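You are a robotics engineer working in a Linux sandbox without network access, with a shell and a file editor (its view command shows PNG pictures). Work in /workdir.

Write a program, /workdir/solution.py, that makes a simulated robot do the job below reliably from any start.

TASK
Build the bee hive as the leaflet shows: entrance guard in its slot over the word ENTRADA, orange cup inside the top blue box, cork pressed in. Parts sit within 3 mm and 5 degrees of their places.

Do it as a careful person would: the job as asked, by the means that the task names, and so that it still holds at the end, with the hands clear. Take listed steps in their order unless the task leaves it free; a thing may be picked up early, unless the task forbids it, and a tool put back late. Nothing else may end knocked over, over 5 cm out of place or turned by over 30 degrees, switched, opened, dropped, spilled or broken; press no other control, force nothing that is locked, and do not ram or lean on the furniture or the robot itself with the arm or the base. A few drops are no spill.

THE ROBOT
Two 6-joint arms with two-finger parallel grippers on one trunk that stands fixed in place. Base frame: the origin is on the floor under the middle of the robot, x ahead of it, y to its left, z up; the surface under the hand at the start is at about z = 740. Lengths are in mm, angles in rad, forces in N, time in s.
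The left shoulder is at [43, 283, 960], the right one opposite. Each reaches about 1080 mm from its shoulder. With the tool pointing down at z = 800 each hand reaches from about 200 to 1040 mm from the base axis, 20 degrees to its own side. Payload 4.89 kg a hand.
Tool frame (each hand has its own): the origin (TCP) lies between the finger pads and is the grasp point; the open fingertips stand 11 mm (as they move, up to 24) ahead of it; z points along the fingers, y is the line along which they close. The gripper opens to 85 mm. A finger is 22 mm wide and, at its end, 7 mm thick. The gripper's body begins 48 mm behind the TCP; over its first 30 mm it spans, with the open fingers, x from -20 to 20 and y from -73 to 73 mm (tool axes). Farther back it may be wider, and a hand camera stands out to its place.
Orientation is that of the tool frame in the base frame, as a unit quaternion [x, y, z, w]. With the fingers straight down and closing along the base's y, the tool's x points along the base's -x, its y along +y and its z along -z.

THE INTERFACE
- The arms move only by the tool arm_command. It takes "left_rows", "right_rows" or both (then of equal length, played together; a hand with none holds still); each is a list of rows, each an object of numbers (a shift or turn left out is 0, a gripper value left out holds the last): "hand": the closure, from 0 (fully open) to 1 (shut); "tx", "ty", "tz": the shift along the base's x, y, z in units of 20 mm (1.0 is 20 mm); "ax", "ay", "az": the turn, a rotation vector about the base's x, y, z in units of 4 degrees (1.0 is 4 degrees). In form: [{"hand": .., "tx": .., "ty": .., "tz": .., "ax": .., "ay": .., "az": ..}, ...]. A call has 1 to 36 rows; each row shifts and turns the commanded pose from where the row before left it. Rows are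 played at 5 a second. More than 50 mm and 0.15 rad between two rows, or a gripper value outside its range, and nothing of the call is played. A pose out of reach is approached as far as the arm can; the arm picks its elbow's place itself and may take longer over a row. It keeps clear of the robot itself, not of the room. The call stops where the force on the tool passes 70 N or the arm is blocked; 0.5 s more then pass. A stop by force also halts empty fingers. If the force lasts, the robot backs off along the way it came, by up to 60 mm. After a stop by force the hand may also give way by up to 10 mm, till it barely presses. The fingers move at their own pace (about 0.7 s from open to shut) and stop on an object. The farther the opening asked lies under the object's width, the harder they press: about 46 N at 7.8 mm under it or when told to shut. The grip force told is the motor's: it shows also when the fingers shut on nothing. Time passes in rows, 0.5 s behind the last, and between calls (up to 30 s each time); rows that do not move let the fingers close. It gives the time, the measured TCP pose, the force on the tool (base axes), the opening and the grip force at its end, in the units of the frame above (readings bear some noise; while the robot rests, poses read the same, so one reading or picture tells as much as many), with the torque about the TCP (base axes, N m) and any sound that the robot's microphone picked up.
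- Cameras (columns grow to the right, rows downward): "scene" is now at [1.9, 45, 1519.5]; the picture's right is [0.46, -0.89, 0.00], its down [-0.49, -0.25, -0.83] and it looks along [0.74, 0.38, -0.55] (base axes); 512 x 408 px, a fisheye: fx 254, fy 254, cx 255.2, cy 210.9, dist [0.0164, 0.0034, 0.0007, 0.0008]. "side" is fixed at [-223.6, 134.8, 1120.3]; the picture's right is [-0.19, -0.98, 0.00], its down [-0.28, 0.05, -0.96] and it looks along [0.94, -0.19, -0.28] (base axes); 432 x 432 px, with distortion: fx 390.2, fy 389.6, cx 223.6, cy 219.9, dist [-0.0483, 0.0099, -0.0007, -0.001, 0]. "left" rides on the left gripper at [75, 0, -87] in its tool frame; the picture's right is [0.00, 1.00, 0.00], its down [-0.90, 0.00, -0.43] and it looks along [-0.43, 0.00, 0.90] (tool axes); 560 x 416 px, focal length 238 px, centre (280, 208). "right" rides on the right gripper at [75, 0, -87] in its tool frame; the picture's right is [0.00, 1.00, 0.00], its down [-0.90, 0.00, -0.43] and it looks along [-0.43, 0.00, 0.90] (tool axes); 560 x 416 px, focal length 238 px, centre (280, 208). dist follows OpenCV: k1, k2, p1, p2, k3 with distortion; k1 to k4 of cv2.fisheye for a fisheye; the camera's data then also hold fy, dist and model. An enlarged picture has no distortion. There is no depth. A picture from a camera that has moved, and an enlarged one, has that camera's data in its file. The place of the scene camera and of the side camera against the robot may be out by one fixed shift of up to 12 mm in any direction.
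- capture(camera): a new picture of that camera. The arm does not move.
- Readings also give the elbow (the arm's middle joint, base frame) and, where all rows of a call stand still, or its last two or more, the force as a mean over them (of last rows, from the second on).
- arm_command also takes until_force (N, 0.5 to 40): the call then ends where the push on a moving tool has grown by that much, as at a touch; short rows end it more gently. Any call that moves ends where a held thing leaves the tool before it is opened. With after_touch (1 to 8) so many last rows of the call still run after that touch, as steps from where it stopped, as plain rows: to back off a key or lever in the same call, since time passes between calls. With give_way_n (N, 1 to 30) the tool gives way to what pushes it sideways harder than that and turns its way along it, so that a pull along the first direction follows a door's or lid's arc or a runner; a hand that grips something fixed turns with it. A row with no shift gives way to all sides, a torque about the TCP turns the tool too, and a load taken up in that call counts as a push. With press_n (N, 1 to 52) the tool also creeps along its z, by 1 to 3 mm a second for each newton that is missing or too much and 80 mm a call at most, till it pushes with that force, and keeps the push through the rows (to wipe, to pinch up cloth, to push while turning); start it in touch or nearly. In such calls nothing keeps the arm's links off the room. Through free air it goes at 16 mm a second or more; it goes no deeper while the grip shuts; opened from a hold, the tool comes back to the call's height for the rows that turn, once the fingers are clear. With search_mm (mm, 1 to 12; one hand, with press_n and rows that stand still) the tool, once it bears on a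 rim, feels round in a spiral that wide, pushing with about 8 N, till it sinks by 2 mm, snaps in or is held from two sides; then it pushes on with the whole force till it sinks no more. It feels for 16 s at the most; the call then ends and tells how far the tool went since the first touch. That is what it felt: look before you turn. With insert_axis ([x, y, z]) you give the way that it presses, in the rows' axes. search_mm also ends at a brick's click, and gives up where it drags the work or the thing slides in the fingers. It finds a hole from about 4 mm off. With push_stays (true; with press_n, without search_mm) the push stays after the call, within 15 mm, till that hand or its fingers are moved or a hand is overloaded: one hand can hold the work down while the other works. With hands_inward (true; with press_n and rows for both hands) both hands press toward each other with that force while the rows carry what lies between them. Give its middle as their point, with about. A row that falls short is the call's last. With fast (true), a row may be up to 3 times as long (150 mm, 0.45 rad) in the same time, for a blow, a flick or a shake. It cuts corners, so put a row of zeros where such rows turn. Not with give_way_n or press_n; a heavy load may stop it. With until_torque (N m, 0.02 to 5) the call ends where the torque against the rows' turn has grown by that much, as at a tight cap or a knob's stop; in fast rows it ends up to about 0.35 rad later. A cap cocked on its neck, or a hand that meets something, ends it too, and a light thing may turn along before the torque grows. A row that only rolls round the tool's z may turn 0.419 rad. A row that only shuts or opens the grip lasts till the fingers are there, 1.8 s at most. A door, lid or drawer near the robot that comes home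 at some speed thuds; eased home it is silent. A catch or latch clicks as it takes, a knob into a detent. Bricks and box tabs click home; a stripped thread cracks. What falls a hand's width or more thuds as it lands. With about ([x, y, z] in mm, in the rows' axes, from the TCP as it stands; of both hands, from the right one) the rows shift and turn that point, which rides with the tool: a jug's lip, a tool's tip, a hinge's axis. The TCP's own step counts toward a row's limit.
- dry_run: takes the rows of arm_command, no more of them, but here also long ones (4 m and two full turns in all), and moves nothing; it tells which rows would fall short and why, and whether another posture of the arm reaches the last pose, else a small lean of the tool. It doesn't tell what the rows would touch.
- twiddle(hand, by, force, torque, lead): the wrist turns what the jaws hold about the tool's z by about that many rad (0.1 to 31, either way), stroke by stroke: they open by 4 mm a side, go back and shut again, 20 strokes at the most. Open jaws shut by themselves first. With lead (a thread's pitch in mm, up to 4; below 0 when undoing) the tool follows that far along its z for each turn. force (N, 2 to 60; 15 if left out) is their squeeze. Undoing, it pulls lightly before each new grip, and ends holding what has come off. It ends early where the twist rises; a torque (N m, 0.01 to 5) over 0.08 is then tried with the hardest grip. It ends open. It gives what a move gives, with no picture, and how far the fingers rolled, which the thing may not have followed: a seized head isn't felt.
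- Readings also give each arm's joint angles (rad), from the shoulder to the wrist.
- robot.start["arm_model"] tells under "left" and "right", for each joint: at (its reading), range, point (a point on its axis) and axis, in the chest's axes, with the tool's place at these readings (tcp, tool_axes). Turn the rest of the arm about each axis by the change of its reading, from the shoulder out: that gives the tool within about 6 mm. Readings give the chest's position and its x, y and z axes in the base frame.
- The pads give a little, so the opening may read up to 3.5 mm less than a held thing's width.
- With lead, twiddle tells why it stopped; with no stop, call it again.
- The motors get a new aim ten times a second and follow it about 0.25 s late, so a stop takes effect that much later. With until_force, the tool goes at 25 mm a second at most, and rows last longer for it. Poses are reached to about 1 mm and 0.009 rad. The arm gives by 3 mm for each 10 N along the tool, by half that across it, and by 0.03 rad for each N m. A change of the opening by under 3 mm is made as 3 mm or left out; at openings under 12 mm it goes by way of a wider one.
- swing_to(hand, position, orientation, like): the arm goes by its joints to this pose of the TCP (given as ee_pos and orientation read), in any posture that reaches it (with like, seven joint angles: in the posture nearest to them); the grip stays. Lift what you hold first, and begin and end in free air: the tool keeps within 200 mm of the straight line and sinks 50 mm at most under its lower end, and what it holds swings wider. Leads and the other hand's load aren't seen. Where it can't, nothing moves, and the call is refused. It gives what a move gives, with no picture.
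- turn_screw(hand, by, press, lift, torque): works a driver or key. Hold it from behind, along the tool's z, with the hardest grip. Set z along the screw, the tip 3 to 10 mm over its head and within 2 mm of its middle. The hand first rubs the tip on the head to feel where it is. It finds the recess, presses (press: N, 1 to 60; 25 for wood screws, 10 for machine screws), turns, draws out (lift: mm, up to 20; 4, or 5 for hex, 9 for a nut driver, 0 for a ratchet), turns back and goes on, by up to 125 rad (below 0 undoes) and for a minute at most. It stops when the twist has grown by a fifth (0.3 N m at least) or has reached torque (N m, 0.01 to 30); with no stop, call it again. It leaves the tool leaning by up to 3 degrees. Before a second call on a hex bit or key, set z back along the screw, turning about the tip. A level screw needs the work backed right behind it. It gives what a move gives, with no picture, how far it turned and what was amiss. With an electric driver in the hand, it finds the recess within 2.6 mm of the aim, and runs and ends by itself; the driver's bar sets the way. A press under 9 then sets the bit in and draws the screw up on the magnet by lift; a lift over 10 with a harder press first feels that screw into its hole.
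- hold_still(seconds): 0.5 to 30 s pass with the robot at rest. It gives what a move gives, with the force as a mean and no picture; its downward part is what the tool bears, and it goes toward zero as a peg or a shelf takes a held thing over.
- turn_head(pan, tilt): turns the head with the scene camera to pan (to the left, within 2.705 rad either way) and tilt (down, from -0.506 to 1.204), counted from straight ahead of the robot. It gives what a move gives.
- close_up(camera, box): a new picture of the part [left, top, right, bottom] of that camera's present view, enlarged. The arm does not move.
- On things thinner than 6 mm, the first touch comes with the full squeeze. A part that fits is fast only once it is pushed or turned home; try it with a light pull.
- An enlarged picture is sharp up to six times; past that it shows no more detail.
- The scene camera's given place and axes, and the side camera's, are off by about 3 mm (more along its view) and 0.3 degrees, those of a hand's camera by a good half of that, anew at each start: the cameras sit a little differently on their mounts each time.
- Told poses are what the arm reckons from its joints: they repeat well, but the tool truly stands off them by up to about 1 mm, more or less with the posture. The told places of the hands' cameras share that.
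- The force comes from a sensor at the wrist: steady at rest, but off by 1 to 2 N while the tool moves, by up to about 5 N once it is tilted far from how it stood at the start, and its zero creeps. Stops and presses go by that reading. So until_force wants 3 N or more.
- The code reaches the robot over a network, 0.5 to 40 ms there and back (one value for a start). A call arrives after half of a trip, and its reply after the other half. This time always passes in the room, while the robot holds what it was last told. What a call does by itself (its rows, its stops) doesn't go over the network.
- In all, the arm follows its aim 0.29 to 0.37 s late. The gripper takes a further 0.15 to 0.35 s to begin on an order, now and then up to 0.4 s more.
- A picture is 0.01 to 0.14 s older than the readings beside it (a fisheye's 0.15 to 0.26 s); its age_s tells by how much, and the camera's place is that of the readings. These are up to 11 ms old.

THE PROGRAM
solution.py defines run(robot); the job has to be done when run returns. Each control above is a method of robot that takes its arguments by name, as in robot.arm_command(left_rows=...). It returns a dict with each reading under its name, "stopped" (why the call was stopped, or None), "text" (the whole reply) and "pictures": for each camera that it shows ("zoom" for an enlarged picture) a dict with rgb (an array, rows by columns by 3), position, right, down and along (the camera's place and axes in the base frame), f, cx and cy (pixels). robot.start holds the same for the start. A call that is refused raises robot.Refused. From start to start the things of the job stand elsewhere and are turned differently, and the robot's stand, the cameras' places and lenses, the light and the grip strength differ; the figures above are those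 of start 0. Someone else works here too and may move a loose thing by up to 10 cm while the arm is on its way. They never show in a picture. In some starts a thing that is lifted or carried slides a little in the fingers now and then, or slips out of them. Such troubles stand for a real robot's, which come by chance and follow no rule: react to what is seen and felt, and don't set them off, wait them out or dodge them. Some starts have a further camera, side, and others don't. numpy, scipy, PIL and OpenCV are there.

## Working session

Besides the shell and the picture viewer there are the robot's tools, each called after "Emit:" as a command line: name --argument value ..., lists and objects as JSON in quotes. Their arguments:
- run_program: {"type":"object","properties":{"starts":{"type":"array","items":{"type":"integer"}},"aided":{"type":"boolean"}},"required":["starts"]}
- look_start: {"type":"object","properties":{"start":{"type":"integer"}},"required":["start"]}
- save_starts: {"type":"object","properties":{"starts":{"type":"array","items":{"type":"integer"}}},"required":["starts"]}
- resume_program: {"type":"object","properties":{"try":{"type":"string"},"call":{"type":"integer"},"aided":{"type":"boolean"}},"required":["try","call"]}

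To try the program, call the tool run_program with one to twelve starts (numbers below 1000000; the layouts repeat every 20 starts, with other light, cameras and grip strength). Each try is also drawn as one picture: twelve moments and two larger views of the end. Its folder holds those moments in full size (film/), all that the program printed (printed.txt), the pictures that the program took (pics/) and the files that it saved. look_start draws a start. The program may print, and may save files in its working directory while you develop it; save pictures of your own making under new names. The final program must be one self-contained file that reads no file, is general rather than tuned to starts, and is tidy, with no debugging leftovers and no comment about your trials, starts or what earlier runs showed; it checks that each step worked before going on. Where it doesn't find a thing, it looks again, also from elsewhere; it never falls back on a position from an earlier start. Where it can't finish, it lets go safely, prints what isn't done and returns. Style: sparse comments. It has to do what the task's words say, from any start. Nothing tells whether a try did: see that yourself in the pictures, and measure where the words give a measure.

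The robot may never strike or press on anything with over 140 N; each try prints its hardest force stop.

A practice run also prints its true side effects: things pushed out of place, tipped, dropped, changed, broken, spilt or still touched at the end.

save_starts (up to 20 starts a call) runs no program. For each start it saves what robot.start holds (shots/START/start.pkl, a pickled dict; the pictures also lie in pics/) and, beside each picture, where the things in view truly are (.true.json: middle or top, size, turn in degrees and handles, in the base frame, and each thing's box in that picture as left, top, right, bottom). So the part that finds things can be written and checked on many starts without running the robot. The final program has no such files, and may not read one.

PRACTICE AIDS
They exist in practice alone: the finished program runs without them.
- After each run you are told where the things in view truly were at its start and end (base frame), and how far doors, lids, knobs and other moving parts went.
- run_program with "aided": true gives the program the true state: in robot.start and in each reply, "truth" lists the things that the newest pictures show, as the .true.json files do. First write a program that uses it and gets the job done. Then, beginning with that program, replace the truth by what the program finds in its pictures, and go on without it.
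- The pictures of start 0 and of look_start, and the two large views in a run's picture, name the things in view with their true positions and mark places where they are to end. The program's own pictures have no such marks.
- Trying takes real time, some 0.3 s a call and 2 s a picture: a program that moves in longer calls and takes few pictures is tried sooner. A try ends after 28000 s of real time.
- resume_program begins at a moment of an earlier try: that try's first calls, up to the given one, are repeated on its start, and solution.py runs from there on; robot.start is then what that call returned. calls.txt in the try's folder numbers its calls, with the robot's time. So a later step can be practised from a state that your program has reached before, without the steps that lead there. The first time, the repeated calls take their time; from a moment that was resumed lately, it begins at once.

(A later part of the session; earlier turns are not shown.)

Emit:
run_program --starts '[1013,1001,1005,1008,1012,1018]' --aided true

```text
start 1013: the program ran to its end; ended at 682 s after 344 calls; force stops 0; side effects: none; picture: runs/027_start1013/film.png
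truly, at the start (base frame, mm): entrance guard middle [746.0, 337.0, 753.0], turned 105.0 degrees; brood box middle [797.0, 130.0, 766.0], turned -85.0 degrees; upper brood box middle [825.0, -202.0, 766.0], turned -91.0 degrees; honey super middle [644.0, 111.0, 761.0], turned -95.0 degrees; honey super middle [634.0, -172.0, 761.0], turned 151.0 degrees; feeder cup middle [869.0, -60.0, 753.0], turned -20.0 degrees; hive lid middle [754.0, -410.0, 760.0], turned 66.0 degrees; vent cork middle [691.0, 253.0, 754.0], turned -77.0 degrees; parts block middle [785.0, 255.0, 748.0], turned -90.0 degrees; feeder bottle middle [780.0, -645.0, 822.0], turned 180.0 degrees
truly, at the end (base frame, mm): entrance guard middle [663.0, -41.0, 799.0], turned -90.0 degrees; brood box middle [731.0, -40.0, 791.0], turned -90.0 degrees; upper brood box middle [735.0, -41.0, 836.0], turned -90.0 degrees; honey super middle [736.0, -41.0, 911.0], turned -90.0 degrees; honey super middle [735.0, -41.0, 876.0], turned 90.0 degrees; feeder cup middle [735.0, -41.0, 908.0], turned -154.0 degrees; hive lid middle [736.0, -42.0, 945.0], turned 90.0 degrees; vent cork middle [736.0, -42.0, 951.0], turned 98.0 degrees
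yellow box: in its place
guard: in its place
green box: in its place
blue box: in its place
blue box: in its place
cup: let go on purpose
cup: in its place
lid: in its place
cork: let go on purpose
cork: in its place

start 1001: the program ran to its end; ended at 709 s after 352 calls; force stops 0; side effects: none; picture: runs/027_start1001/film.png
truly, at the start (base frame, mm): entrance guard middle [660.0, 308.0, 753.0], turned -94.0 degrees; brood box middle [861.0, 125.0, 766.0], turned -90.0 degrees; upper brood box middle [879.0, -177.0, 766.0], turned -12.0 degrees; honey super middle [677.0, 135.0, 761.0], turned -151.0 degrees; honey super middle [673.0, -290.0, 761.0], turned -9.0 degrees; feeder cup middle [914.0, -44.0, 753.0], turned -54.0 degrees; hive lid middle [904.0, -342.0, 760.0], turned 178.0 degrees; vent cork middle [992.0, 248.0, 754.0], turned 63.0 degrees; parts block middle [835.0, 255.0, 748.0], turned -90.0 degrees
truly, at the end (base frame, mm): entrance guard middle [712.0, -41.0, 799.0], turned -90.0 degrees; brood box middle [781.0, -40.0, 791.0], turned -90.0 degrees; upper brood box middle [785.0, -40.0, 836.0], turned -90.0 degrees; honey super middle [785.0, -41.0, 876.0], turned -89.0 degrees; honey super middle [786.0, -41.0, 911.0], turned -89.0 degrees; feeder cup middle [785.0, -42.0, 908.0], turned -136.0 degrees; hive lid middle [786.0, -41.0, 945.0], turned -89.0 degrees; vent cork middle [786.0, -41.0, 951.0], turned 96.0 degrees
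yellow box: in its place
guard: in its place
green box: in its place
blue box: in its place
blue box: in its place
cup: let go on purpose
cup: in its place
lid: in its place
cork: let go on purpose
cork: in its place

start 1005: the program ran to its end; ended at 495 s after 261 calls; force stops 0; side effects: none; picture: runs/027_start1005/film.png
truly, at the start (base frame, mm): entrance guard middle [904.0, 431.0, 753.0], turned -123.0 degrees; brood box middle [894.0, 152.0, 766.0], turned -91.0 degrees; upper brood box middle [845.0, -132.0, 766.0], turned 18.0 degrees; honey super middle [682.0, 165.0, 761.0], turned 46.0 degrees; honey super middle [669.0, -219.0, 761.0], turned -112.0 degrees; feeder cup middle [689.0, 317.0, 753.0], turned 84.0 degrees; hive lid middle [881.0, -308.0, 760.0], turned -15.0 degrees; vent cork middle [903.0, 26.0, 754.0], turned 101.0 degrees; parts block middle [835.0, 305.0, 748.0], turned -90.0 degrees
truly, at the end (base frame, mm): entrance guard middle [712.0, 10.0, 799.0], turned -90.0 degrees; brood box middle [781.0, 10.0, 791.0], turned -90.0 degrees; upper brood box middle [785.0, 10.0, 836.0], turned 90.0 degrees; honey super middle [785.0, 10.0, 911.0], turned 90.0 degrees; honey super middle [785.0, 10.0, 876.0], turned -90.0 degrees; feeder cup middle [785.0, 10.0, 908.0], turned 31.0 degrees; hive lid middle [785.0, 11.0, 945.0], turned -90.0 degrees; vent cork middle [785.0, 11.0, 951.0], turned -42.0 degrees
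yellow box: in its place
guard: in its place
green box: in its place
blue box: in its place
blue box: in its place
cup: in its place
lid: in its place
cork: in its place

start 1008: the program ran to its end; ended at 2122 s after 555 calls; force stops 0; side effects: none; picture: runs/027_start1008/film.png
truly, at the start (base frame, mm): entrance guard middle [997.0, 204.0, 753.0], turned -139.0 degrees; brood box middle [837.0, 168.0, 766.0], turned -95.0 degrees; upper brood box middle [817.0, -143.0, 766.0], turned -53.0 degrees; honey super middle [587.0, 131.0, 761.0], turned 6.0 degrees; honey super middle [640.0, -143.0, 761.0], turned -91.0 degrees; feeder cup middle [705.0, 395.0, 753.0], turned 8.0 degrees; hive lid middle [721.0, -340.0, 760.0], turned -44.0 degrees; vent cork middle [614.0, 258.0, 754.0], turned 141.0 degrees; feeder bottle middle [780.0, -595.0, 822.0], turned -180.0 degrees; parts block middle [785.0, 305.0, 748.0], turned -90.0 degrees; perch ring middle [655.0, -730.0, 747.0], turned -90.0 degrees
truly, at the end (base frame, mm): entrance guard middle [662.0, 10.0, 799.0], turned -90.0 degrees; brood box middle [731.0, 10.0, 791.0], turned -90.0 degrees; upper brood box middle [735.0, 9.0, 836.0], turned -90.0 degrees; honey super middle [736.0, 10.0, 911.0], turned -90.0 degrees; honey super middle [735.0, 9.0, 876.0], turned -90.0 degrees; feeder cup middle [934.0, 261.0, 758.0], turned -47.0 degrees; hive lid middle [721.0, -340.0, 760.0], turned -44.0 degrees; vent cork middle [614.0, 258.0, 754.0], turned 141.0 degrees
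yellow box: in its place
guard: in its place
green box: in its place
blue box: in its place
blue box: in its place
cup: let go on purpose
cup: it could not be taken
cup: it could not be taken
cup: it could not be taken
cup: it could not be taken
cup: it could not be taken
cup: it could not be taken
cup: it could not be taken
cup: it could not be taken
cup: it could not be taken
cup: it could not be taken
cup: it could not be taken
cup: it could not be taken
cup: it could not be taken
cup: it could not be taken
cup: it could not be taken
Stopped: the cup could not be put in its place
Not done: cup, lid, cork

start 1012: the program ran to its end; ended at 812 s after 381 calls; force stops 0; side effects: none; picture: runs/027_start1012/film.png
truly, at the start (base frame, mm): entrance guard middle [874.0, 343.0, 753.0], turned -169.0 degrees; brood box middle [811.0, 125.0, 766.0], turned -90.0 degrees; upper brood box middle [815.0, -205.0, 766.0], turned -90.0 degrees; honey super middle [618.0, 183.0, 761.0], turned -174.0 degrees; honey super middle [679.0, -165.0, 761.0], turned -180.0 degrees; feeder cup middle [574.0, 333.0, 753.0], turned -131.0 degrees; hive lid middle [659.0, -315.0, 760.0], turned -89.0 degrees; vent cork middle [694.0, 58.0, 754.0], turned 75.0 degrees; parts block middle [785.0, 255.0, 748.0], turned -90.0 degrees; feeder bottle middle [780.0, -645.0, 822.0], turned -180.0 degrees
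truly, at the end (base frame, mm): entrance guard middle [662.0, -40.0, 799.0], turned -90.0 degrees; brood box middle [731.0, -40.0, 791.0], turned -90.0 degrees; upper brood box middle [735.0, -40.0, 836.0], turned -90.0 degrees; honey super middle [735.0, -40.0, 876.0], turned -90.0 degrees; honey super middle [736.0, -39.0, 911.0], turned 90.0 degrees; feeder cup middle [735.0, -40.0, 908.0], turned 133.0 degrees; hive lid middle [735.0, -39.0, 945.0], turned -90.0 degrees; vent cork middle [735.0, -39.0, 951.0], turned 53.0 degrees
yellow box: in its place
guard: in its place
green box: in its place
blue box: in its place
blue box: in its place
cup: let go on purpose
cup: in its place
lid: in its place
cork: let go on purpose
cork: stopped on the way
cork: in its place

start 1018: the program ran to its end; ended at 592 s after 321 calls; force stops 0; side effects: none; picture: runs/027_start1018/film.png
truly, at the start (base frame, mm): entrance guard middle [904.0, 173.0, 753.0], turned -10.0 degrees; brood box middle [801.0, -3.0, 766.0], turned -102.0 degrees; upper brood box middle [848.0, -290.0, 766.0], turned -97.0 degrees; honey super middle [635.0, 65.0, 761.0], turned 97.0 degrees; honey super middle [658.0, -323.0, 761.0], turned 116.0 degrees; feeder cup middle [556.0, -152.0, 753.0], turned -61.0 degrees; hive lid middle [687.0, -540.0, 760.0], turned -115.0 degrees; vent cork middle [842.0, 230.0, 752.0], turned -178.0 degrees; parts block middle [794.0, 161.0, 748.0], turned -87.0 degrees; leaflet middle [1034.0, -136.0, 873.0], turned -89.0 degrees
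truly, at the end (base frame, mm): entrance guard middle [663.0, -141.0, 799.0], turned -90.0 degrees; brood box middle [732.0, -141.0, 791.0], turned -90.0 degrees; upper brood box middle [736.0, -140.0, 836.0], turned -90.0 degrees; honey super middle [736.0, -141.0, 876.0], turned 90.0 degrees; honey super middle [736.0, -141.0, 911.0], turned 90.0 degrees; feeder cup middle [736.0, -141.0, 908.0], turned -132.0 degrees; hive lid middle [737.0, -141.0, 945.0], turned -90.0 degrees; vent cork middle [737.0, -141.0, 951.0], turned 77.0 degrees
yellow box: in its place
guard: in its place
green box: in its place
blue box: in its place
blue box: in its place
cup: let go on purpose
cup: in its place
lid: in its place
cork: let go on purpose
cork: in its place
```

```bash
cd /workdir && grep -n "DROP" runs/027_*/trace.txt | cut -c1-140; awk '/DROP/{f=1} f' runs/027_start1008/trace.txt | head -60 | cut -c1-230
```

```text
runs/027_start1001/trace.txt:107:c188 48s DROP cup [885.6, -95.0, 846.41]
runs/027_start1001/trace.txt:147:c266 81s DROP cork [894.87, -27.33, 832.06]
runs/027_start1008/trace.txt:103:c167 52s DROP cup [847.59, 49.62, 843.71]
runs/027_start1012/trace.txt:119:c192 59s DROP cup [840.42, 1.79, 846.3]
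runs/027_start1012/trace.txt:155:c270 80s DROP cork [841.97, -15.59, 827.09]
runs/027_start1013/trace.txt:109:c174 54s DROP cup [834.61, -91.12, 846.46]
runs/027_start1013/trace.txt:155:c264 67s DROP cork [838.57, 12.08, 830.62]
runs/027_start1018/trace.txt:108:c184 57s DROP cup [849.89, -129.29, 838.39]
runs/027_start1018/trace.txt:143:c249 68s DROP cork [838.55, -165.05, 836.28]
c167 52s DROP cup [847.59, 49.62, 843.71]
c167 52s TROUBLE cup let go on purpose
c172 56s #60 spot cup [[846.8, 46.6, 739.7] yaw -60.4 tilt 0.1 e0.15 c0.01 s1.00 m-100] d[-0.6, -2.9, -0.0] w[0.0, -0.0, -0.1]
c173 57s #61 spot cup [[848.4, 50.8, 739.9] yaw -60.1 tilt 0.1 e0.05 c0.01 s1.00 m-100] d[1.0, 1.2, 0.1] w[-0.0, 0.0, 0.2]
c177 57s #62 spot cup [[925.4, 252.8, 757.9] yaw 126.2 tilt 90.0 e0.92 c0.80 s1.00 m14] d[88.5, 211.0, 5.2] w[-104.4, -67.5, -123.9]
c178 57s #63 spot cup [[925.9, 253.8, 757.4] yaw 126.4 tilt 90.0 e0.87 c0.80 s1.00 m18] d[88.9, 211.9, 4.6] w[-104.1, -67.7, -123.7]
c178 74s plan cup [left cost 0.8 later 4.682926748430609 drop 0.0 place lean 0 cam 180 at [866.0, 179.0, 758.0]] from [926.0, 254.0, 757.0] lean 0
c183 75s #64 spot cup [[924.9, 253.7, 756.6] yaw 126.1 tilt 90.0 e0.75 c0.90 s1.00 m18] d[-1.0, -0.4, -0.4] w[-0.0, 0.0, -0.1]
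c184 75s #65 spot cup [[946.5, 269.6, 757.8] yaw -53.5 tilt 90.0 e0.86 c0.84 s1.00 m18] d[-0.4, 0.1, 0.8] w[-0.0, -0.0, -179.7]
c184 76s plan cup [left cost 4.0 later 0.8102813276251211 drop 0.0 place lean 60 cam -165 at [643.0, 359.0, 740.0]] from [946.0, 270.0, 758.0] lean 30
c188 76s #66 spot cup [[924.2, 253.2, 757.1] yaw 126.4 tilt 90.0 e0.87 c0.94 s1.00 m17] d[-1.2, -0.9, -0.5] w[-0.0, -0.0, 179.9]
c189 76s #67 spot cup [[925.3, 254.1, 756.1] yaw 126.9 tilt 90.0 e0.91 c0.93 s1.00 m19] d[-0.2, 0.1, -1.5] w[0.0, 0.0, -179.6]
c189 101s plan cup [left cost 0.7 later 4.682926748430609 drop 0.0 place lean 0 cam 180 at [866.0, 179.0, 758.0]] from [925.0, 254.0, 756.0] lean 0
c193 105s #68 spot cup [[924.4, 253.5, 755.5] yaw 126.4 tilt 90.0 e0.73 c0.88 s1.00 m16] d[-1.0, -0.8, -0.4] w[-0.0, 0.0, -0.4]
c194 106s #69 spot cup [[946.4, 269.7, 757.6] yaw -53.4 tilt 90.0 e0.83 c0.84 s1.00 m16] d[0.1, -0.1, 1.8] w[-0.0, -0.0, 179.8]
c194 107s plan cup [left cost 4.0 later 0.8102813276251211 drop 0.0 place lean 60 cam -165 at [643.0, 359.0, 740.0]] from [946.0, 269.0, 757.0] lean 30
c198 108s #70 spot cup [[923.9, 253.0, 757.2] yaw 126.5 tilt 90.0 e0.91 c0.93 s1.00 m19] d[-1.1, -0.7, 0.5] w[0.0, 0.0, 179.9]
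c199 108s #71 spot cup [[925.4, 254.1, 756.2] yaw 126.3 tilt 90.0 e0.89 c0.93 s1.00 m19] d[0.4, 0.3, -0.5] w[0.0, 0.0, 179.7]
c199 129s plan cup [left cost 0.8 later 4.682926748430609 drop 0.0 place lean 0 cam 180 at [866.0, 179.0, 758.0]] from [926.0, 254.0, 756.0] lean 0
c203 133s #72 spot cup [[924.6, 253.2, 756.0] yaw 126.6 tilt 90.0 e0.73 c0.88 s1.00 m16] d[-1.0, -1.0, 0.0] w[-0.0, 0.0, 0.3]
c204 135s #73 spot cup [[946.3, 269.5, 757.7] yaw -53.5 tilt 90.0 e0.82 c0.81 s1.00 m16] d[-0.2, -0.2, 1.7] w[-0.0, -0.0, -179.8]
c204 135s TROUBLE cup it could not be taken
c204 136s plan cup [left cost 4.0 later 0.8102813276251211 drop 0.0 place lean 60 cam -165 at [643.0, 359.0, 740.0]] from [946.0, 269.0, 757.0] lean 30
c208 137s #74 spot cup [[923.9, 252.9, 757.1] yaw 126.2 tilt 90.0 e0.87 c0.95 s1.00 m17] d[-0.8, -0.7, 0.5] w[0.1, 0.0, 179.7]
c209 137s #75 spot cup [[925.2, 253.8, 756.1] yaw 126.9 tilt 90.0 e0.92 c0.92 s1.00 m20] d[0.4, 0.3, -0.5] w[-0.1, -0.0, -179.6]
c209 160s plan cup [left cost 0.7 later 4.682926748430609 drop 0.0 place lean 0 cam 180 at [866.0, 179.0, 758.0]] from [925.0, 254.0, 756.0] lean 0
c213 164s #76 spot cup [[946.2, 269.2, 757.7] yaw -54.0 tilt 90.0 e0.85 c0.90 s1.00 m16] d[-0.1, -0.1, 1.8] w[0.0, 0.0, 179.1]
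c214 165s #77 spot cup [[945.9, 269.2, 756.8] yaw -53.4 tilt 90.0 e0.85 c0.84 s1.00 m17] d[-0.3, -0.3, 1.0] w[0.1, 0.0, 179.7]
c214 167s plan cup [left cost 4.0 later 0.8102813276251211 drop 0.0 place lean 60 cam -165 at [643.0, 359.0, 740.0]] from [946.0, 269.0, 756.0] lean 30
c218 167s #78 spot cup [[924.2, 253.1, 757.1] yaw 126.2 tilt 90.0 e0.90 c0.91 s1.00 m18] d[-0.4, -0.4, 1.0] w[0.1, 0.1, 179.6]
c219 167s #79 spot cup [[925.1, 254.1, 756.3] yaw 126.4 tilt 90.0 e0.92 c0.95 s1.00 m20] d[0.5, 0.7, 0.2] w[0.1, 0.1, 179.8]
c219 188s plan cup [left cost 0.8 later 4.682926748430609 drop 0.0 place lean 0 cam 180 at [866.0, 179.0, 758.0]] from [925.0, 254.0, 756.0] lean 0
c223 192s #80 spot cup [[924.6, 253.3, 756.0] yaw 126.9 tilt 90.1 e0.74 c0.90 s1.00 m17] d[-0.7, -0.9, -0.1] w[-0.0, 0.0, 0.6]
c224 194s #81 spot cup [[946.3, 269.5, 757.7] yaw -53.5 tilt 90.0 e0.84 c0.86 s1.00 m17] d[0.1, -0.2, 1.6] w[-0.0, -0.0, -179.9]
c224 195s plan cup [left cost 4.0 later 0.8102813276251211 drop 0.0 place lean 60 cam -165 at [643.0, 359.0, 740.0]] from [946.0, 269.0, 757.0] lean 30
c228 198s #82 spot cup [[923.7, 253.1, 757.1] yaw 126.2 tilt 90.0 e0.85 c0.90 s1.00 m16] d[-1.5, -0.8, -0.2] w[-0.0, -0.0, 179.7]
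c229 198s #83 spot cup [[925.0, 254.2, 756.0] yaw 126.3 tilt 90.0 e0.93 c0.95 s1.00 m20] d[-0.2, 0.3, -1.3] w[0.0, -0.0, 179.8]
c229 198s TROUBLE cup it could not be taken
c229 220s plan cup [left cost 0.7 later 4.682926748430609 drop 0.0 place lean 0 cam 180 at [866.0, 179.0, 758.0]] from [925.0, 254.0, 756.0] lean 0
c233 221s #84 spot cup [[946.3, 269.1, 757.7] yaw -54.6 tilt 90.0 e0.86 c0.91 s1.00 m16] d[-0.0, -0.5, 1.9] w[0.0, 0.0, 179.1]
c234 221s #85 spot cup [[945.7, 269.4, 756.7] yaw -53.5 tilt 89.9 e0.88 c0.84 s1.00 m19] d[-0.5, -0.4, 0.9] w[-0.1, -0.1, -179.8]
c234 223s plan cup [left cost 4.0 later 0.8102813276251211 drop 0.0 place lean 60 cam -165 at [643.0, 359.0, 740.0]] from [945.0, 269.0, 756.0] lean 30
c238 223s #86 spot cup [[924.1, 253.2, 757.2] yaw 126.5 tilt 90.0 e0.90 c0.89 s1.00 m18] d[-0.5, -0.5, 1.0] w[-0.1, -0.1, -180.0]
c239 223s #87 spot cup [[925.3, 254.1, 756.2] yaw 126.8 tilt 90.0 e0.94 c0.93 s1.00 m21] d[0.7, 0.4, 0.0] w[-0.1, -0.1, -179.7]
c239 244s plan cup [left cost 0.7 later 4.682926748430609 drop 0.0 place lean 0 cam 180 at [866.0, 179.0, 758.0]] from [925.0, 254.0, 756.0] lean 0
c243 248s #88 spot cup [[946.2, 269.7, 757.7] yaw -52.8 tilt 90.0 e0.81 c0.90 s1.00 m14] d[0.0, -0.1, 1.6] w[-0.0, -0.0, -179.7]
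c244 249s #89 spot cup [[945.9, 269.3, 756.8] yaw -53.5 tilt 89.9 e0.86 c0.85 s1.00 m18] d[-0.4, -0.4, 0.8] w[0.1, 0.0, 179.7]
c244 250s plan cup [left cost 4.0 later 0.8102813276251211 drop 0.0 place lean 60 cam -165 at [643.0, 359.0, 740.0]] from [946.0, 269.0, 756.0] lean 30
c248 251s #90 spot cup [[924.0, 253.3, 757.2] yaw 126.5 tilt 90.0 e0.92 c0.93 s1.00 m19] d[-0.7, -0.2, 0.9] w[0.1, 0.1, 180.0]
c249 251s #91 spot cup [[925.2, 254.2, 756.1] yaw 126.8 tilt 90.0 e0.92 c0.91 s1.00 m20] d[0.5, 0.7, -0.1] w[-0.1, -0.1, -179.7]
c249 276s plan cup [left cost 0.7 later 4.682926748430609 drop 0.0 place lean 0 cam 180 at [866.0, 179.0, 758.0]] from [925.0, 254.0, 756.0] lean 0
c253 280s #92 spot cup [[924.4, 253.7, 755.9] yaw 126.5 tilt 90.0 e0.73 c0.92 s1.00 m16] d[-1.0, -0.8, -0.0] w[-0.0, 0.0, -0.4]
c254 281s #93 spot cup [[946.2, 269.9, 757.8] yaw -53.4 tilt 90.0 e0.83 c0.84 s1.00 m17] d[-0.0, 0.0, 1.8] w[-0.0, -0.0, 179.8]
c254 281s TROUBLE cup it could not be taken
c254 283s plan cup [left cost 4.0 later 0.8102813276251211 drop 0.0 place lean 60 cam -165 at [643.0, 359.0, 740.0]] from [946.0, 270.0, 757.0] lean 30
c258 283s #94 spot cup [[924.3, 253.5, 757.1] yaw 125.8 tilt 90.0 e0.89 c0.90 s1.00 m18] d[-0.6, -0.8, -0.1] w[-0.0, -0.0, 179.3]
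c259 283s #95 spot cup [[925.3, 254.1, 756.5] yaw 126.6 tilt 90.0 e0.92 c0.96 s1.00 m20] d[0.2, -0.1, -0.8] w[0.0, 0.0, -180.0]
c259 307s plan cup [left cost 0.8 later 4.682926748430609 drop 0.0 place lean 0 cam 180 at [866.0, 179.0, 758.0]] from [925.0, 254.0, 756.0] lean 0
c263 311s #96 spot cup [[946.0, 269.4, 757.8] yaw -54.2 tilt 90.0 e0.84 c0.89 s1.00 m15] d[-0.4, -0.2, 1.5] w[-0.0, -0.0, 179.0]
c264 312s #97 spot cup [[945.9, 269.5, 756.9] yaw -53.5 tilt 90.0 e0.84 c0.84 s1.00 m17] d[-0.5, -0.3, 0.6] w[0.0, 0.0, 179.8]
```

View /workdir/runs/027_start1008/film.png

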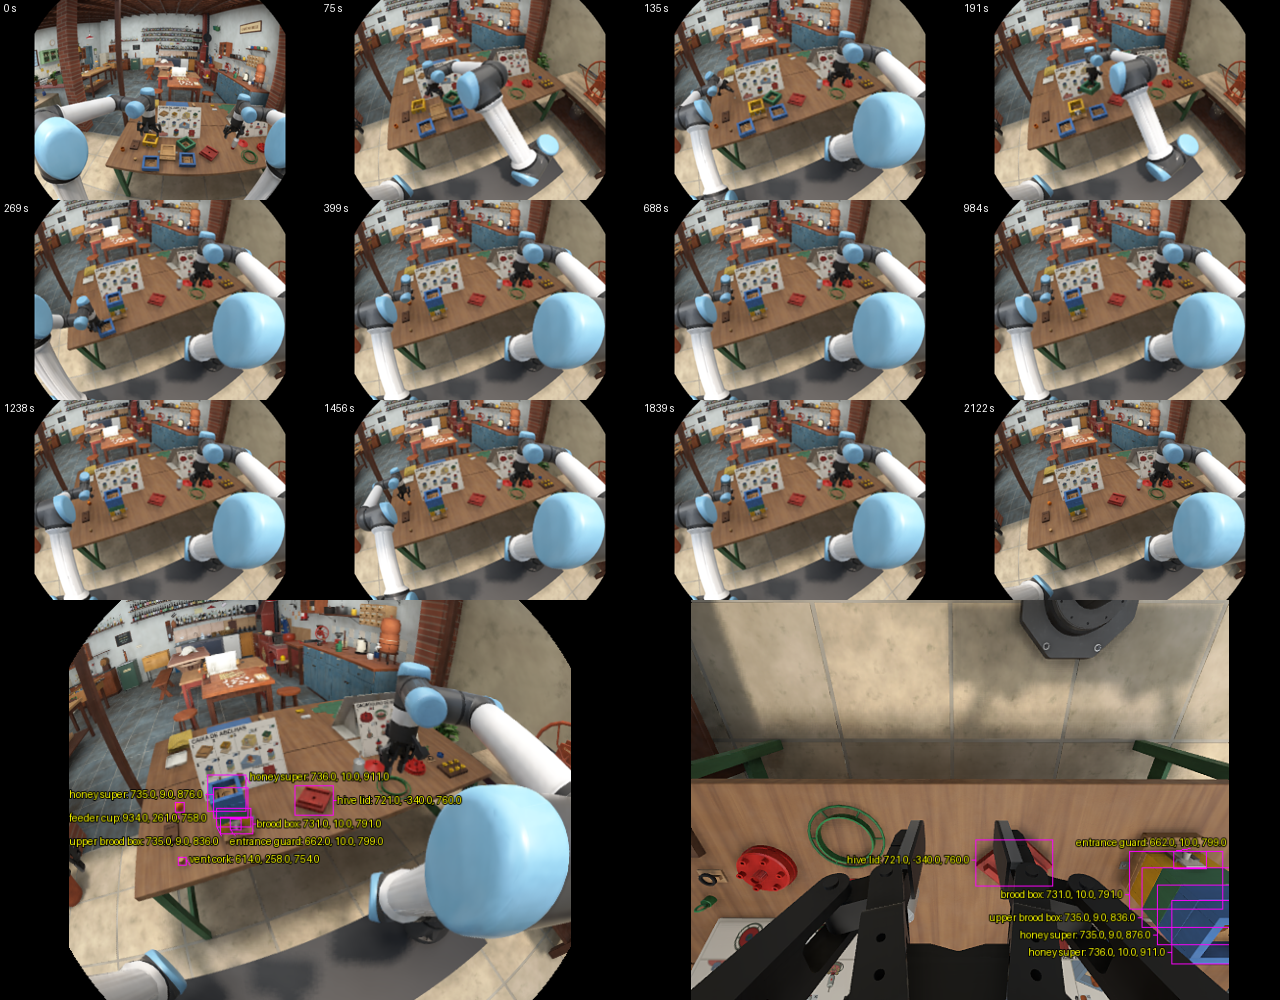

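```bash
cd /workdir && cat dev/chips.py && python3 dev/chips.py 027_start1008 62 63 64 65 66 67 76 77 && cat src/20_vision.py
```

```text
# chips.py RUN n1 n2 ... : enlarged overlays of trace pictures
exec(open('/workdir/dev/common.py').read())
args=sys.argv[1:]; ims=[]
for a in args:
    if '_' in a: V=load_views(glob.glob('/workdir/runs/'+a+'*')[0]); continue
    k=int(a); w,name,v,p=V[k-1]; s=next(s for s in TS.values() if s.name==name) if name!='base' else BASE
    ims.append(chip(v,s,p,300,f'{k} {w}',rad=1.7*s.radius if s.radius<40 else None))
cv2.imwrite('/workdir/view/a.png',grid(ims,min(5,len(ims))))

# ---------------------------------------------------------------- vision

# Colours against the table's: log red/green and log green/blue, their spread, and
# the span of log brightness.
TINTS = {
    BASE: ((-0.03, 0.11), 0.06, (0.0, 9)),
    YELLOW: ((-0.03, 0.70), 0.17, (-9, 9)),
    GREEN: ((-0.72, 0.0), 0.20, (-9, 9)),
    BLUE: ((-0.60, -0.60), 0.20, (-9, 9)),
    LID: ((0.46, -0.19), 0.14, (-9, 9)),
    CUP: ((0.24, 0.33), 0.13, (-9, 9)),
    CORK: ((-0.03, 0.115), 0.05, (-0.7, 9)),
    GUARD: ((-0.22, -0.21), 0.10, (-0.2, 9)),
    BLOCK: ((0.01, -0.07), 0.08, (-9, -0.17)),
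    LEAFLET: ((-0.23, -0.22), 0.10, (0.0, 9)),
}


def log_colours(rgb):
    level = np.log(cv2.GaussianBlur(rgb.astype(np.float32), (0, 0), 0.9) + 6)
    return np.dstack([level[..., 0] - level[..., 1], level[..., 1] - level[..., 2], level[..., 1]])


def sample(image, pixels):
    pixels = np.asarray(pixels, np.float32)
    return cv2.remap(image, pixels[..., 0], pixels[..., 1], cv2.INTER_LINEAR, borderMode=cv2.BORDER_REPLICATE)


def camera_pose(picture):
    axes = Rotation.from_matrix(np.c_[picture["right"], picture["down"], picture["along"]])
    return frame(picture["position"], axes.as_matrix())


class View:
    """One picture with its camera; spheres are the robot's own pieces that may be in the way."""

    def __init__(self, picture, correction=LEVEL, spheres=np.zeros((0, 4))):
        self.pose = camera_pose(picture) @ correction
        self.f, self.centre = picture["f"], np.array([picture["cx"], picture["cy"]]) - 0.5
        self.size, self.spheres, self.likenesses = 2 * self.centre + 1, spheres, {}
        if "rgb" in picture:
            self.size = np.array(picture["rgb"].shape[1::-1])
            self.rgb = picture["rgb"]  #D
            self.image = cv2.GaussianBlur(picture["rgb"].astype(np.float32), (0, 0), 0.7)
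            self.colours = log_colours(picture["rgb"])
            self.glare = np.clip((self.image[..., :2] - 212) / 28, 0, 1)

    def table_colour(self, middle):
        """The commonest brown round a point of the table."""
        offsets = np.arange(-300, 301, 5.0)
        points = middle + np.dstack([*np.meshgrid(offsets, offsets), np.zeros((len(offsets),) * 2)])
        colours, glare = (sample(image, self.project(points))[self.in_frame(points)] for image in (self.colours, self.glare))
        weights = (colours[:, 2] > 3.8) * (1.05 - glare[:, 0]) * colours[:, 0] * colours[:, 1]
        counts, a, b = np.histogram2d(*colours[:, :2].T, [52, 65], [[0.06, 0.58], [0.05, 0.70]], weights=weights)
        i, j = np.unravel_index(cv2.GaussianBlur(counts, (0, 0), 2).argmax(), counts.shape)
        return np.array([a[i], b[j]]) + 0.005

    def balance(self, brown):
        """Makes all colours relative to the table's."""
        self.brown = brown  #D
        self.colours -= np.float32([*brown, 0])
        table = np.linalg.norm(self.colours[..., :2], axis=2) < 0.04
        self.colours[..., 2] -= np.median(self.colours[table, 2]) if table.mean() > 0.02 else 4.7
        return self

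    @property
    def eye(self):
        return self.pose[:3, 3]

    def project(self, points):
        local = (np.asarray(points, float) - self.eye) @ self.pose[:3, :3]
        return self.f * local[..., :2] / np.maximum(local[..., 2:], 1.0) + self.centre

    def scale(self, point):
        """Pixels to the mm at a point."""
        return self.f / max((point - self.eye) @ self.pose[:3, 2], 1.0)

    def in_frame(self, points, border=3):
        pixels = self.project(points)
        return (pixels > border).all(-1) & (pixels < self.size - 1 - border).all(-1)

    def shows(self, points, others):
        """Which points lie in the picture, not behind other things or the robot."""
        shown = self.in_frame(points) & ~others.hide(points, self.eye, -0.05)
        if len(self.spheres):
            rays, centres = points - self.eye, self.spheres[:, :3] - self.eye
            depth = unit(rays) @ centres.T
            miss = (centres ** 2).sum(1) - depth ** 2
            ahead = (depth > 0) & (depth < np.linalg.norm(rays, axis=1)[:, None])
            shown &= ~(ahead & (miss < (self.spheres[:, 3] + 0.4) ** 2)).any(1)
        return shown

    def edges(self, shape, pose, others):
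        """Model edge points in sight: place, pixel, normal in the picture, tag; and the share in sight."""
        eye = carry(inverse(pose), self.eye)
        points, tangents, tags = shape.outline(eye)
        facing = ~own_solids(shape).hide(points, eye)
        points, tangents, tags = carry(pose, points[facing]), tangents[facing] @ pose[:3, :3].T, tags[facing]
        keep = self.shows(points, others)
        points, pixels = points[keep], self.project(points[keep])
        normals = unit(self.project(points + 0.1 * tangents[keep]) - pixels)[:, ::-1] * [1, -1]
        return points, pixels, normals, tags[keep], float(keep.mean())

    def likeness(self, shape):
        """From 0 to 1: how much each pixel looks like the shape. Shade deepens a paint, glare bleaches it."""
        if shape not in self.likenesses:
            tint, spread, (dark, bright) = TINTS[shape]
            tint, hue, light = np.float32(tint), self.colours[..., :2], self.colours[..., 2]
            depth = np.clip(hue @ tint / (tint @ tint), 1, 1 if shape in (GUARD, LEAFLET, BLOCK) else 2)
            miss = depth[..., None] * tint - hue
            miss -= np.clip(miss, 0, self.glare * np.float32([0.3, 0.1 + 0.3 * tint[1].clip(0)]))
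            lit = np.clip(np.minimum(light - dark, bright - light) / 0.15 + 0.5, 0, 1)
            self.likenesses[shape] = np.exp(-(miss ** 2).sum(2) / (spread * depth) ** 2 / 2) * lit
        return self.likenesses[shape]

    def likeness_at(self, shape, points):
        return float(sample(self.likeness(shape), self.project(points)[None]).mean())

    def likeness_round(self, shape, pose):
        """How much the picture looks like a shape just outside the shape's outline."""
        hull = cv2.convexHull(np.float32(self.project(carry(pose, shape.points))))[:, 0]
        hull = np.vstack([hull, hull[:1]])
        length = np.r_[0, np.linalg.norm(np.diff(hull, axis=0), axis=1).cumsum()]
        ring = np.array([np.interp(np.linspace(0, length[-1], 40), length, axis) for axis in hull.T]).T
        ring += unit(ring - ring.mean(0)) * (2 + 2.5 * self.scale(pose[:3, 3]))
        return float(sample(self.likeness(shape), ring[None]).mean())

    def profiles(self, pixels, normals, reach):
        """Colours across edges at half-pixel steps, averaged along them."""
        steps = np.arange(-reach - 1, reach + 1.01, 0.5)
        across = pixels[:, None] + steps[:, None] * normals[:, None]
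        along = (normals[:, ::-1] * [1, -1])[:, None]
        return steps, sum(sample(self.image, across + k * along) for k in (-1.5, -0.5, 0.5, 1.5)) / 4

    def steps_near(self, pixels, normals, reach):
        """Offsets and weights of the strongest colour steps across each edge point."""
        steps, profile = self.profiles(pixels, normals, reach)
        slope = np.linalg.norm(profile[:, 2:] - profile[:, :-2], axis=2)
        a, b, c = slope[:, :-2], slope[:, 1:-1], slope[:, 2:]
        offsets = steps[2:-2] + 0.25 * (a - c) / np.minimum(a - 2 * b + c, -1e-6)
        weights = np.where((b >= a) & (b > c), np.clip((b - 2.0) / 4, 0, 1) * b ** 0.3 / 2, 0)
        best = np.argsort(-weights, axis=1)[:, :4]
        return np.take_along_axis(offsets, best, 1), np.take_along_axis(weights, best, 1)


@functools.cache
def own_solids(shape):
    return Solids([(shape, LEVEL)])


def lit_skin(shape, pose, eye):
    """Points of a shape's surface that face both the eye and the sky."""
    solids, up = own_solids(shape), pose[2, :3]
    skin = shape.skin[solids.gaps(balls(shape.skin - up, 0), 1) < -0.3]
    return skin[~solids.hide(skin, carry(inverse(pose), eye)) & ~solids.hide(skin, 1000 * up, -1.5)]


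class Fit:
    """A pose and how well a picture bears it out."""

    def __init__(self, view, shape, pose, others):
        self.shape, self.pose, self.expected, self.favour = shape, pose, False, 1.0
        self.possible = not shape.small or others.room_for(shape, pose) > -5.5
        _, pixels, normals, tags, self.in_sight = view.edges(shape, pose, others)
        self.edge = self.colour = self.spill = self.evidence = self.rails = 0.0
        if len(pixels) < 8:
            self.in_sight = 0.0
            return
        tolerance = max(1.0, 0.35 * view.scale(pose[:3, 3]))
        offsets, weights = view.steps_near(pixels, normals, 2 * tolerance + 1)
        support = np.minimum(weights * 1.5, 1) * np.exp(-(offsets / tolerance) ** 4 / 2)
        hit = support.max(1)
        self.rails = float((hit[tags == "rail"] - 0.5).sum())
        seam = tags == "seam"
        if seam.any():
            steps, profile = view.profiles(pixels[seam], normals[seam], 2 + tolerance)
            shade = np.log(profile.sum(2) + 10)
            dip = np.minimum(shade[:, 0], shade[:, -1]) - shade[:, np.abs(steps) <= tolerance].min(1)
            hit[seam] = np.clip(dip / 0.05, 0, 1)
        crowd = np.exp(-((pixels[:, None] - pixels) ** 2).sum(2) / 4).sum(1)
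        weight = np.where(tags == "weak", 0.4, 1.0) / crowd
        self.edge = float(np.average(hit, weights=np.where(seam, 1e-6, weight)))
        self.evidence = float(((hit - 0.6) * weight).sum()) * 1.25
        skin = carry(pose, lit_skin(shape, pose, view.eye))
        skin = skin[view.shows(skin, others)]
        if len(skin):
            self.colour = view.likeness_at(shape, skin)
        if shape in (GUARD, CORK):
            self.spill = view.likeness_round(shape, pose)
            self.colour *= 1 - self.spill

    @property
    def good(self):
        return (self.possible and self.in_sight > 0.25 and self.edge > 0.55
                and (self.colour > 0.3 or self.expected and self.crisp))

    @property
    def sure(self):
        return self.good and self.edge + 0.15 * self.colour > 0.76

    @property
    def crisp(self):
        """The edges alone leave no doubt, whatever the shade does to the colour."""
        return self.in_sight > 0.25 and self.edge > 0.82

    @property
    def certain(self):
        return self.good and self.edge > 0.85 and self.in_sight > 0.5 and self.spill < 0.15

    @property
    def merit(self):
        if not self.good:
            return self.edge + self.colour - 100
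        trust = 1.15 if self.expected else self.favour * min(1.0, 0.4 + self.colour)
        return (self.evidence + 5) * trust * (1 - self.spill)


def refine(view, shape, pose, others, slack, reach, axes=np.eye(3)):
    """Pulls a pose onto the picture's edges within reach mm.

    slack is how far it may be off in mm and degrees along and about the three axes.
    """
    prior = np.diag(1 / np.r_[slack[:3], np.radians(slack[3:])] ** 2)
    total = np.zeros(6)
    scale = view.scale(carry(pose, shape.middle))
    finest = max(0.8, 0.25 * scale)
    widths = np.maximum(np.array([0.55, 0.3, 0.12, 0]) * min(reach * scale, 60), finest)
    for width, next_width in zip(widths, [*widths[1:], finest]):
        points, pixels, normals, tags, _ = view.edges(shape, pose, others)
        if len(points) < 8:
            break
        middle = carry(pose, shape.middle)
        offsets, weights = view.steps_near(pixels, normals, 2 * width + 1)
        weights *= np.select([tags == "seam", tags == "weak"], [0, 0.4], 1)[:, None]
        local = (points - view.eye) @ view.pose[:3, :3]
        pull = np.c_[normals, -(normals * local[:, :2]).sum(1) / local[:, 2]] * view.f / local[:, 2:]
        pull = pull @ view.pose[:3, :3].T
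        jacobian = np.c_[pull @ axes, np.cross(points - middle, pull) @ axes]
        step = np.zeros(6)
        for sigma in np.geomspace(width, next_width, 5):
            trust = weights * np.exp(-((offsets - (jacobian @ step)[:, None]) / sigma) ** 2 / 2)
            mass = trust.sum(1) + 1e-9
            weighted = jacobian.T * mass / (mass + 0.25) / (sigma ** 2 + finest ** 2)
            step = np.linalg.solve(weighted @ jacobian + prior,
                                   weighted @ ((trust * offsets).sum(1) / mass) - prior @ total)
        total += step
        pose = frame(middle + axes @ step[:3], spin(axes @ step[3:])) @ frame(-middle) @ pose
    return Fit(view, shape, pose, others)


FREE_SLACK = np.array([8, 8, 8, 6, 6, 8])


def flat_slack(rise=0.5):
    return np.array([15, 15, rise, 0.1, 0.1, 15])


def best_reading(view, fit, others):
    """Of the turns of a part that look nearly the same, the one that the picture speaks for."""
    fits = [fit] + [Fit(view, fit.shape, fit.pose @ other, others) for other in fit.shape.lookalikes[1:]]
    return max(fits, key=lambda f: f.merit + 1.5 * (f is fit))


def match_near(view, shape, spot, others, span, rise=0.5, fallen=False):
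    """Searches all turns and ways of resting within span mm of a spot on a level surface."""
    cell = max(1.0, shape.radius / (18 if fallen else 32))
    middle = spot + shape.middle
    zoom = min(1.0, 1 / (cell * view.scale(middle)))
    pitch = max(1, round(1.5 * cell * zoom * view.scale(middle)))
    far = math.ceil(span * view.scale(middle) * zoom / pitch)
    half = int(1.7 * shape.radius * view.scale(middle) * zoom) + far * pitch + 4
    corner = view.project(middle) - half / zoom
    grid = np.dstack(np.meshgrid(*[np.arange(2 * half + 1)] * 2)) / zoom + corner
    blur = max(0.3, 0.45 / zoom)
    chip = sample(cv2.GaussianBlur(view.image, (0, 0), blur), grid)
    tint = sample(cv2.GaussianBlur(view.likeness(shape), (0, 0), blur), grid)
    gx, gy = (cv2.Sobel(chip, cv2.CV_32F, *order) / 8 for order in ((1, 0), (0, 1)))
    strength = np.sqrt((gx * gx + gy * gy).sum(2))
    response = []
    for a in np.arange(12) * np.pi / 12:
        across = np.linalg.norm(gx * math.cos(a) + gy * math.sin(a), axis=2)
        across = np.float32((across / (strength + 1e-3)) ** 4 * across / (across + 9))
        response.append(cv2.GaussianBlur(cv2.dilate(across, np.ones((pitch + 1 - pitch % 2,) * 2)), (0, 0), 0.7))
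    response = np.array(response)
    shifts = np.array(list(itertools.product(range(-far, far + 1), repeat=2))) * pitch

    def cells(pixels):
        index = np.clip(np.rint((pixels - corner) * zoom).astype(int)[:, None] + shifts, 0, 2 * half)
        return index[..., 1], index[..., 0]

    found, nothing = [], Solids([])
    for rest in shape.tumbles if fallen else shape.rests:
        if shape.round:
            yaws = [0] if abs(rest[2, 2]) > 0.99 else range(0, 360, 15)
        elif fallen:
            yaws = range(0, 360, 12)
        else:
            yaws = np.arange(0, 360 // (len(shape.twins) * len(shape.lookalikes)), 12 if shape is GUARD else 4.5)
        for yaw in np.add.outer(yaws, [0, 90, 180, 270] if shape is BASE else [0]).ravel():
            pose = frame(spot) @ turn(Z, yaw) @ rest
            _, pixels, normals, tags, _ = view.edges(shape, pose, nothing)
            skin = lit_skin(shape, pose, view.eye)
            if len(pixels) < 8 or not len(skin):
                continue
            use = (tags != "seam") & (tags != "rail")
            bins = np.rint(np.arctan2(normals[use, 1], normals[use, 0]) * 12 / np.pi).astype(int) % 12
            score = response[(bins[:, None], *cells(pixels[use]))].mean(0)
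            score *= 0.3 + tint[cells(view.project(carry(pose, skin)))].mean(0)
            found.append((score.max(), pose, shifts[score.argmax()] / zoom))
    fits = []
    for _, pose, shift in sorted(found, key=lambda f: -f[0])[:30 if fallen else 12 if shape is GUARD else 5]:
        centre = carry(pose, shape.middle)
        ray = view.pose[:3, :3] @ np.r_[(view.project(centre) + shift - view.centre) / view.f, 1]
        pose = shifted(pose, view.eye + ray * (centre - view.eye)[2] / ray[2] - centre)
        reach = max(2.5 * cell, 3 / view.scale(middle))
        if fallen:
            pose = refine(view, shape, pose, others, 2 * FREE_SLACK, reach).pose
        fits.append(refine(view, shape, pose, others, FREE_SLACK if fallen else flat_slack(rise), reach))
    if fits and fallen:
        best = max(fits, key=lambda f: f.merit)
        fits += [refine(view, shape, best.pose @ other, others, FREE_SLACK, reach) for other in shape.near_likes]
    return max((best_reading(view, fit, others) for fit in fits), key=lambda f: f.merit, default=None)


def search(view, shape, others, level, centre, span, rise=0.5, count=1, fallen=False):
    """Looks for a shape at centre and within span mm of it; if it has fallen, also aslant or on other things."""
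    spots = [np.r_[centre[:2], level]] if span < 300 and view.in_frame(centre) else []
    if fallen and spots:
        around = centre + np.array(list(itertools.product((-12, 12), (-12, 12), [25])))
        heights = np.r_[centre[2] - shape.height / 2, around[:, 2] - others.sink(around, level)]
        for height in np.sort(heights):
            if height > spots[-1][2] + 6:
                ray = centre - view.eye
                spots.append(centre + ray * (height + shape.height / 3 - centre[2]) / ray[2] - Z * shape.height / 3)
    if span:
        cell = max(3.0, shape.radius / 12)
        offsets = np.arange(-span, span + 1, cell)
        table = np.dstack([*np.meshgrid(centre[0] + offsets, centre[1] + offsets), np.full((len(offsets),) * 2, level)])
        spots += tinted_spots(view, shape, others, table, cell)[:count + (1 if fallen else 4)]
        if fallen:
            heights = np.float32([400 - others.sink(row + 400 * Z, level) for row in table])
            heights = cv2.dilate(heights, np.ones((1 if shape.small else 13,) * 2))
            tops = tinted_spots(view, shape, others, table + heights[..., None] * Z, cell)
            spots += [spot for spot in tops if spot[2] > level + 4][:count + 1]
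    fits = [match_near(view, shape, spot, others, 0.5 * shape.radius + 8, rise, fallen) for spot in spots]
    fits = [fit for fit in fits if fit and fit.good and is_borne(shape, fit.pose, others, level, 4 + 2 * rise + 6 * fallen)]
    if fallen:
        fits = [fit for fit in fits if not shape.small or others.room_for(shape, fit.pose) < 6]
        for fit in fits:
            fit.favour = 0.85
    return sorted(fits, key=lambda f: -f.merit * f.colour)


def is_borne(shape, pose, others, level, slack):
    """Whether a shape would lie on the table or on another part; nothing stays on the steep leaflet."""
    parts = Solids([(other, place) for other, place in others.placed if other is not LEAFLET])
    return abs(min(parts.room_for(shape, pose), shape.lowest(pose) - level)) < slack


def tinted_spots(view, shape, others, ground, cell):
    """Points of a grid over which a picture has a patch of the shape's colour, the strongest first."""
    points = ground + 0.6 * shape.height * Z
    tint = sample(view.likeness(shape), view.project(points)) * view.in_frame(points, 0)
    busy = np.flatnonzero(tint > 0.05)
    for chunk in np.array_split(busy, len(busy) // 3000 + 1):
        tint.flat[chunk[others.hide(points.reshape(-1, 3)[chunk], view.eye, 5.0)]] = 0
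    sigma = 0.5 * shape.radius / cell
    blob = cv2.GaussianBlur(tint, (0, 0), sigma)
    least = max(0.05, 0.25 * blob.max())
    if shape.small:
        blob, least = blob - 2.3 * cv2.GaussianBlur(tint, (0, 0), 2.5 * sigma), 0.012
    peaks = np.argwhere((blob >= cv2.dilate(blob, np.ones((2 * round(1.5 * sigma) + 1,) * 2))) & (blob > least))
    return [ground[i, j] for i, j in sorted(peaks, key=lambda p: -blob[tuple(p)])]


def find_leaflet(views, near):
    """The stand of the leaflet near a point of the table: white inside its rim and not outside."""
    rim, along = LEAFLET.points[::2], LEAFLET.tangents[::2]
    inward = rim.mean(0) - rim
    inward = unit(inward - along * (inward * along).sum(1, keepdims=True))
    best = (0.0, near, heading(near) - 90)
    for step, count, turns in ((24, 20, 12), (8, 5, 4), (2.5, 4, 4)):
        _, centre, middle_yaw = best
        offsets = np.arange(-count, count + 1) * step
        spots = centre + np.array(list(itertools.product(offsets, offsets, [0])))
        whites = [cv2.GaussianBlur(v.likeness(LEAFLET), (0, 0), 0.4 * step * v.scale(near)) for v in views]
        best = (0.0, centre, middle_yaw)
        for yaw in middle_yaw + np.arange(-turns, turns + 1) * step / 4:
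            inside, outside = (carry(turn(Z, yaw), rim + k * (0.7 * step + 2) * inward) + spots[:, None] for k in (1, -1))
            score = sum(((sample(white, v.project(inside)) - sample(white, v.project(outside))) * v.in_frame(outside)).mean(1)
                        for v, white in zip(views, whites))
            best = max(best, (score.max(), spots[score.argmax()], yaw), key=lambda b: b[0])
    return frame(best[1]) @ turn(Z, best[2]) if best[0] > 0.25 else None
```

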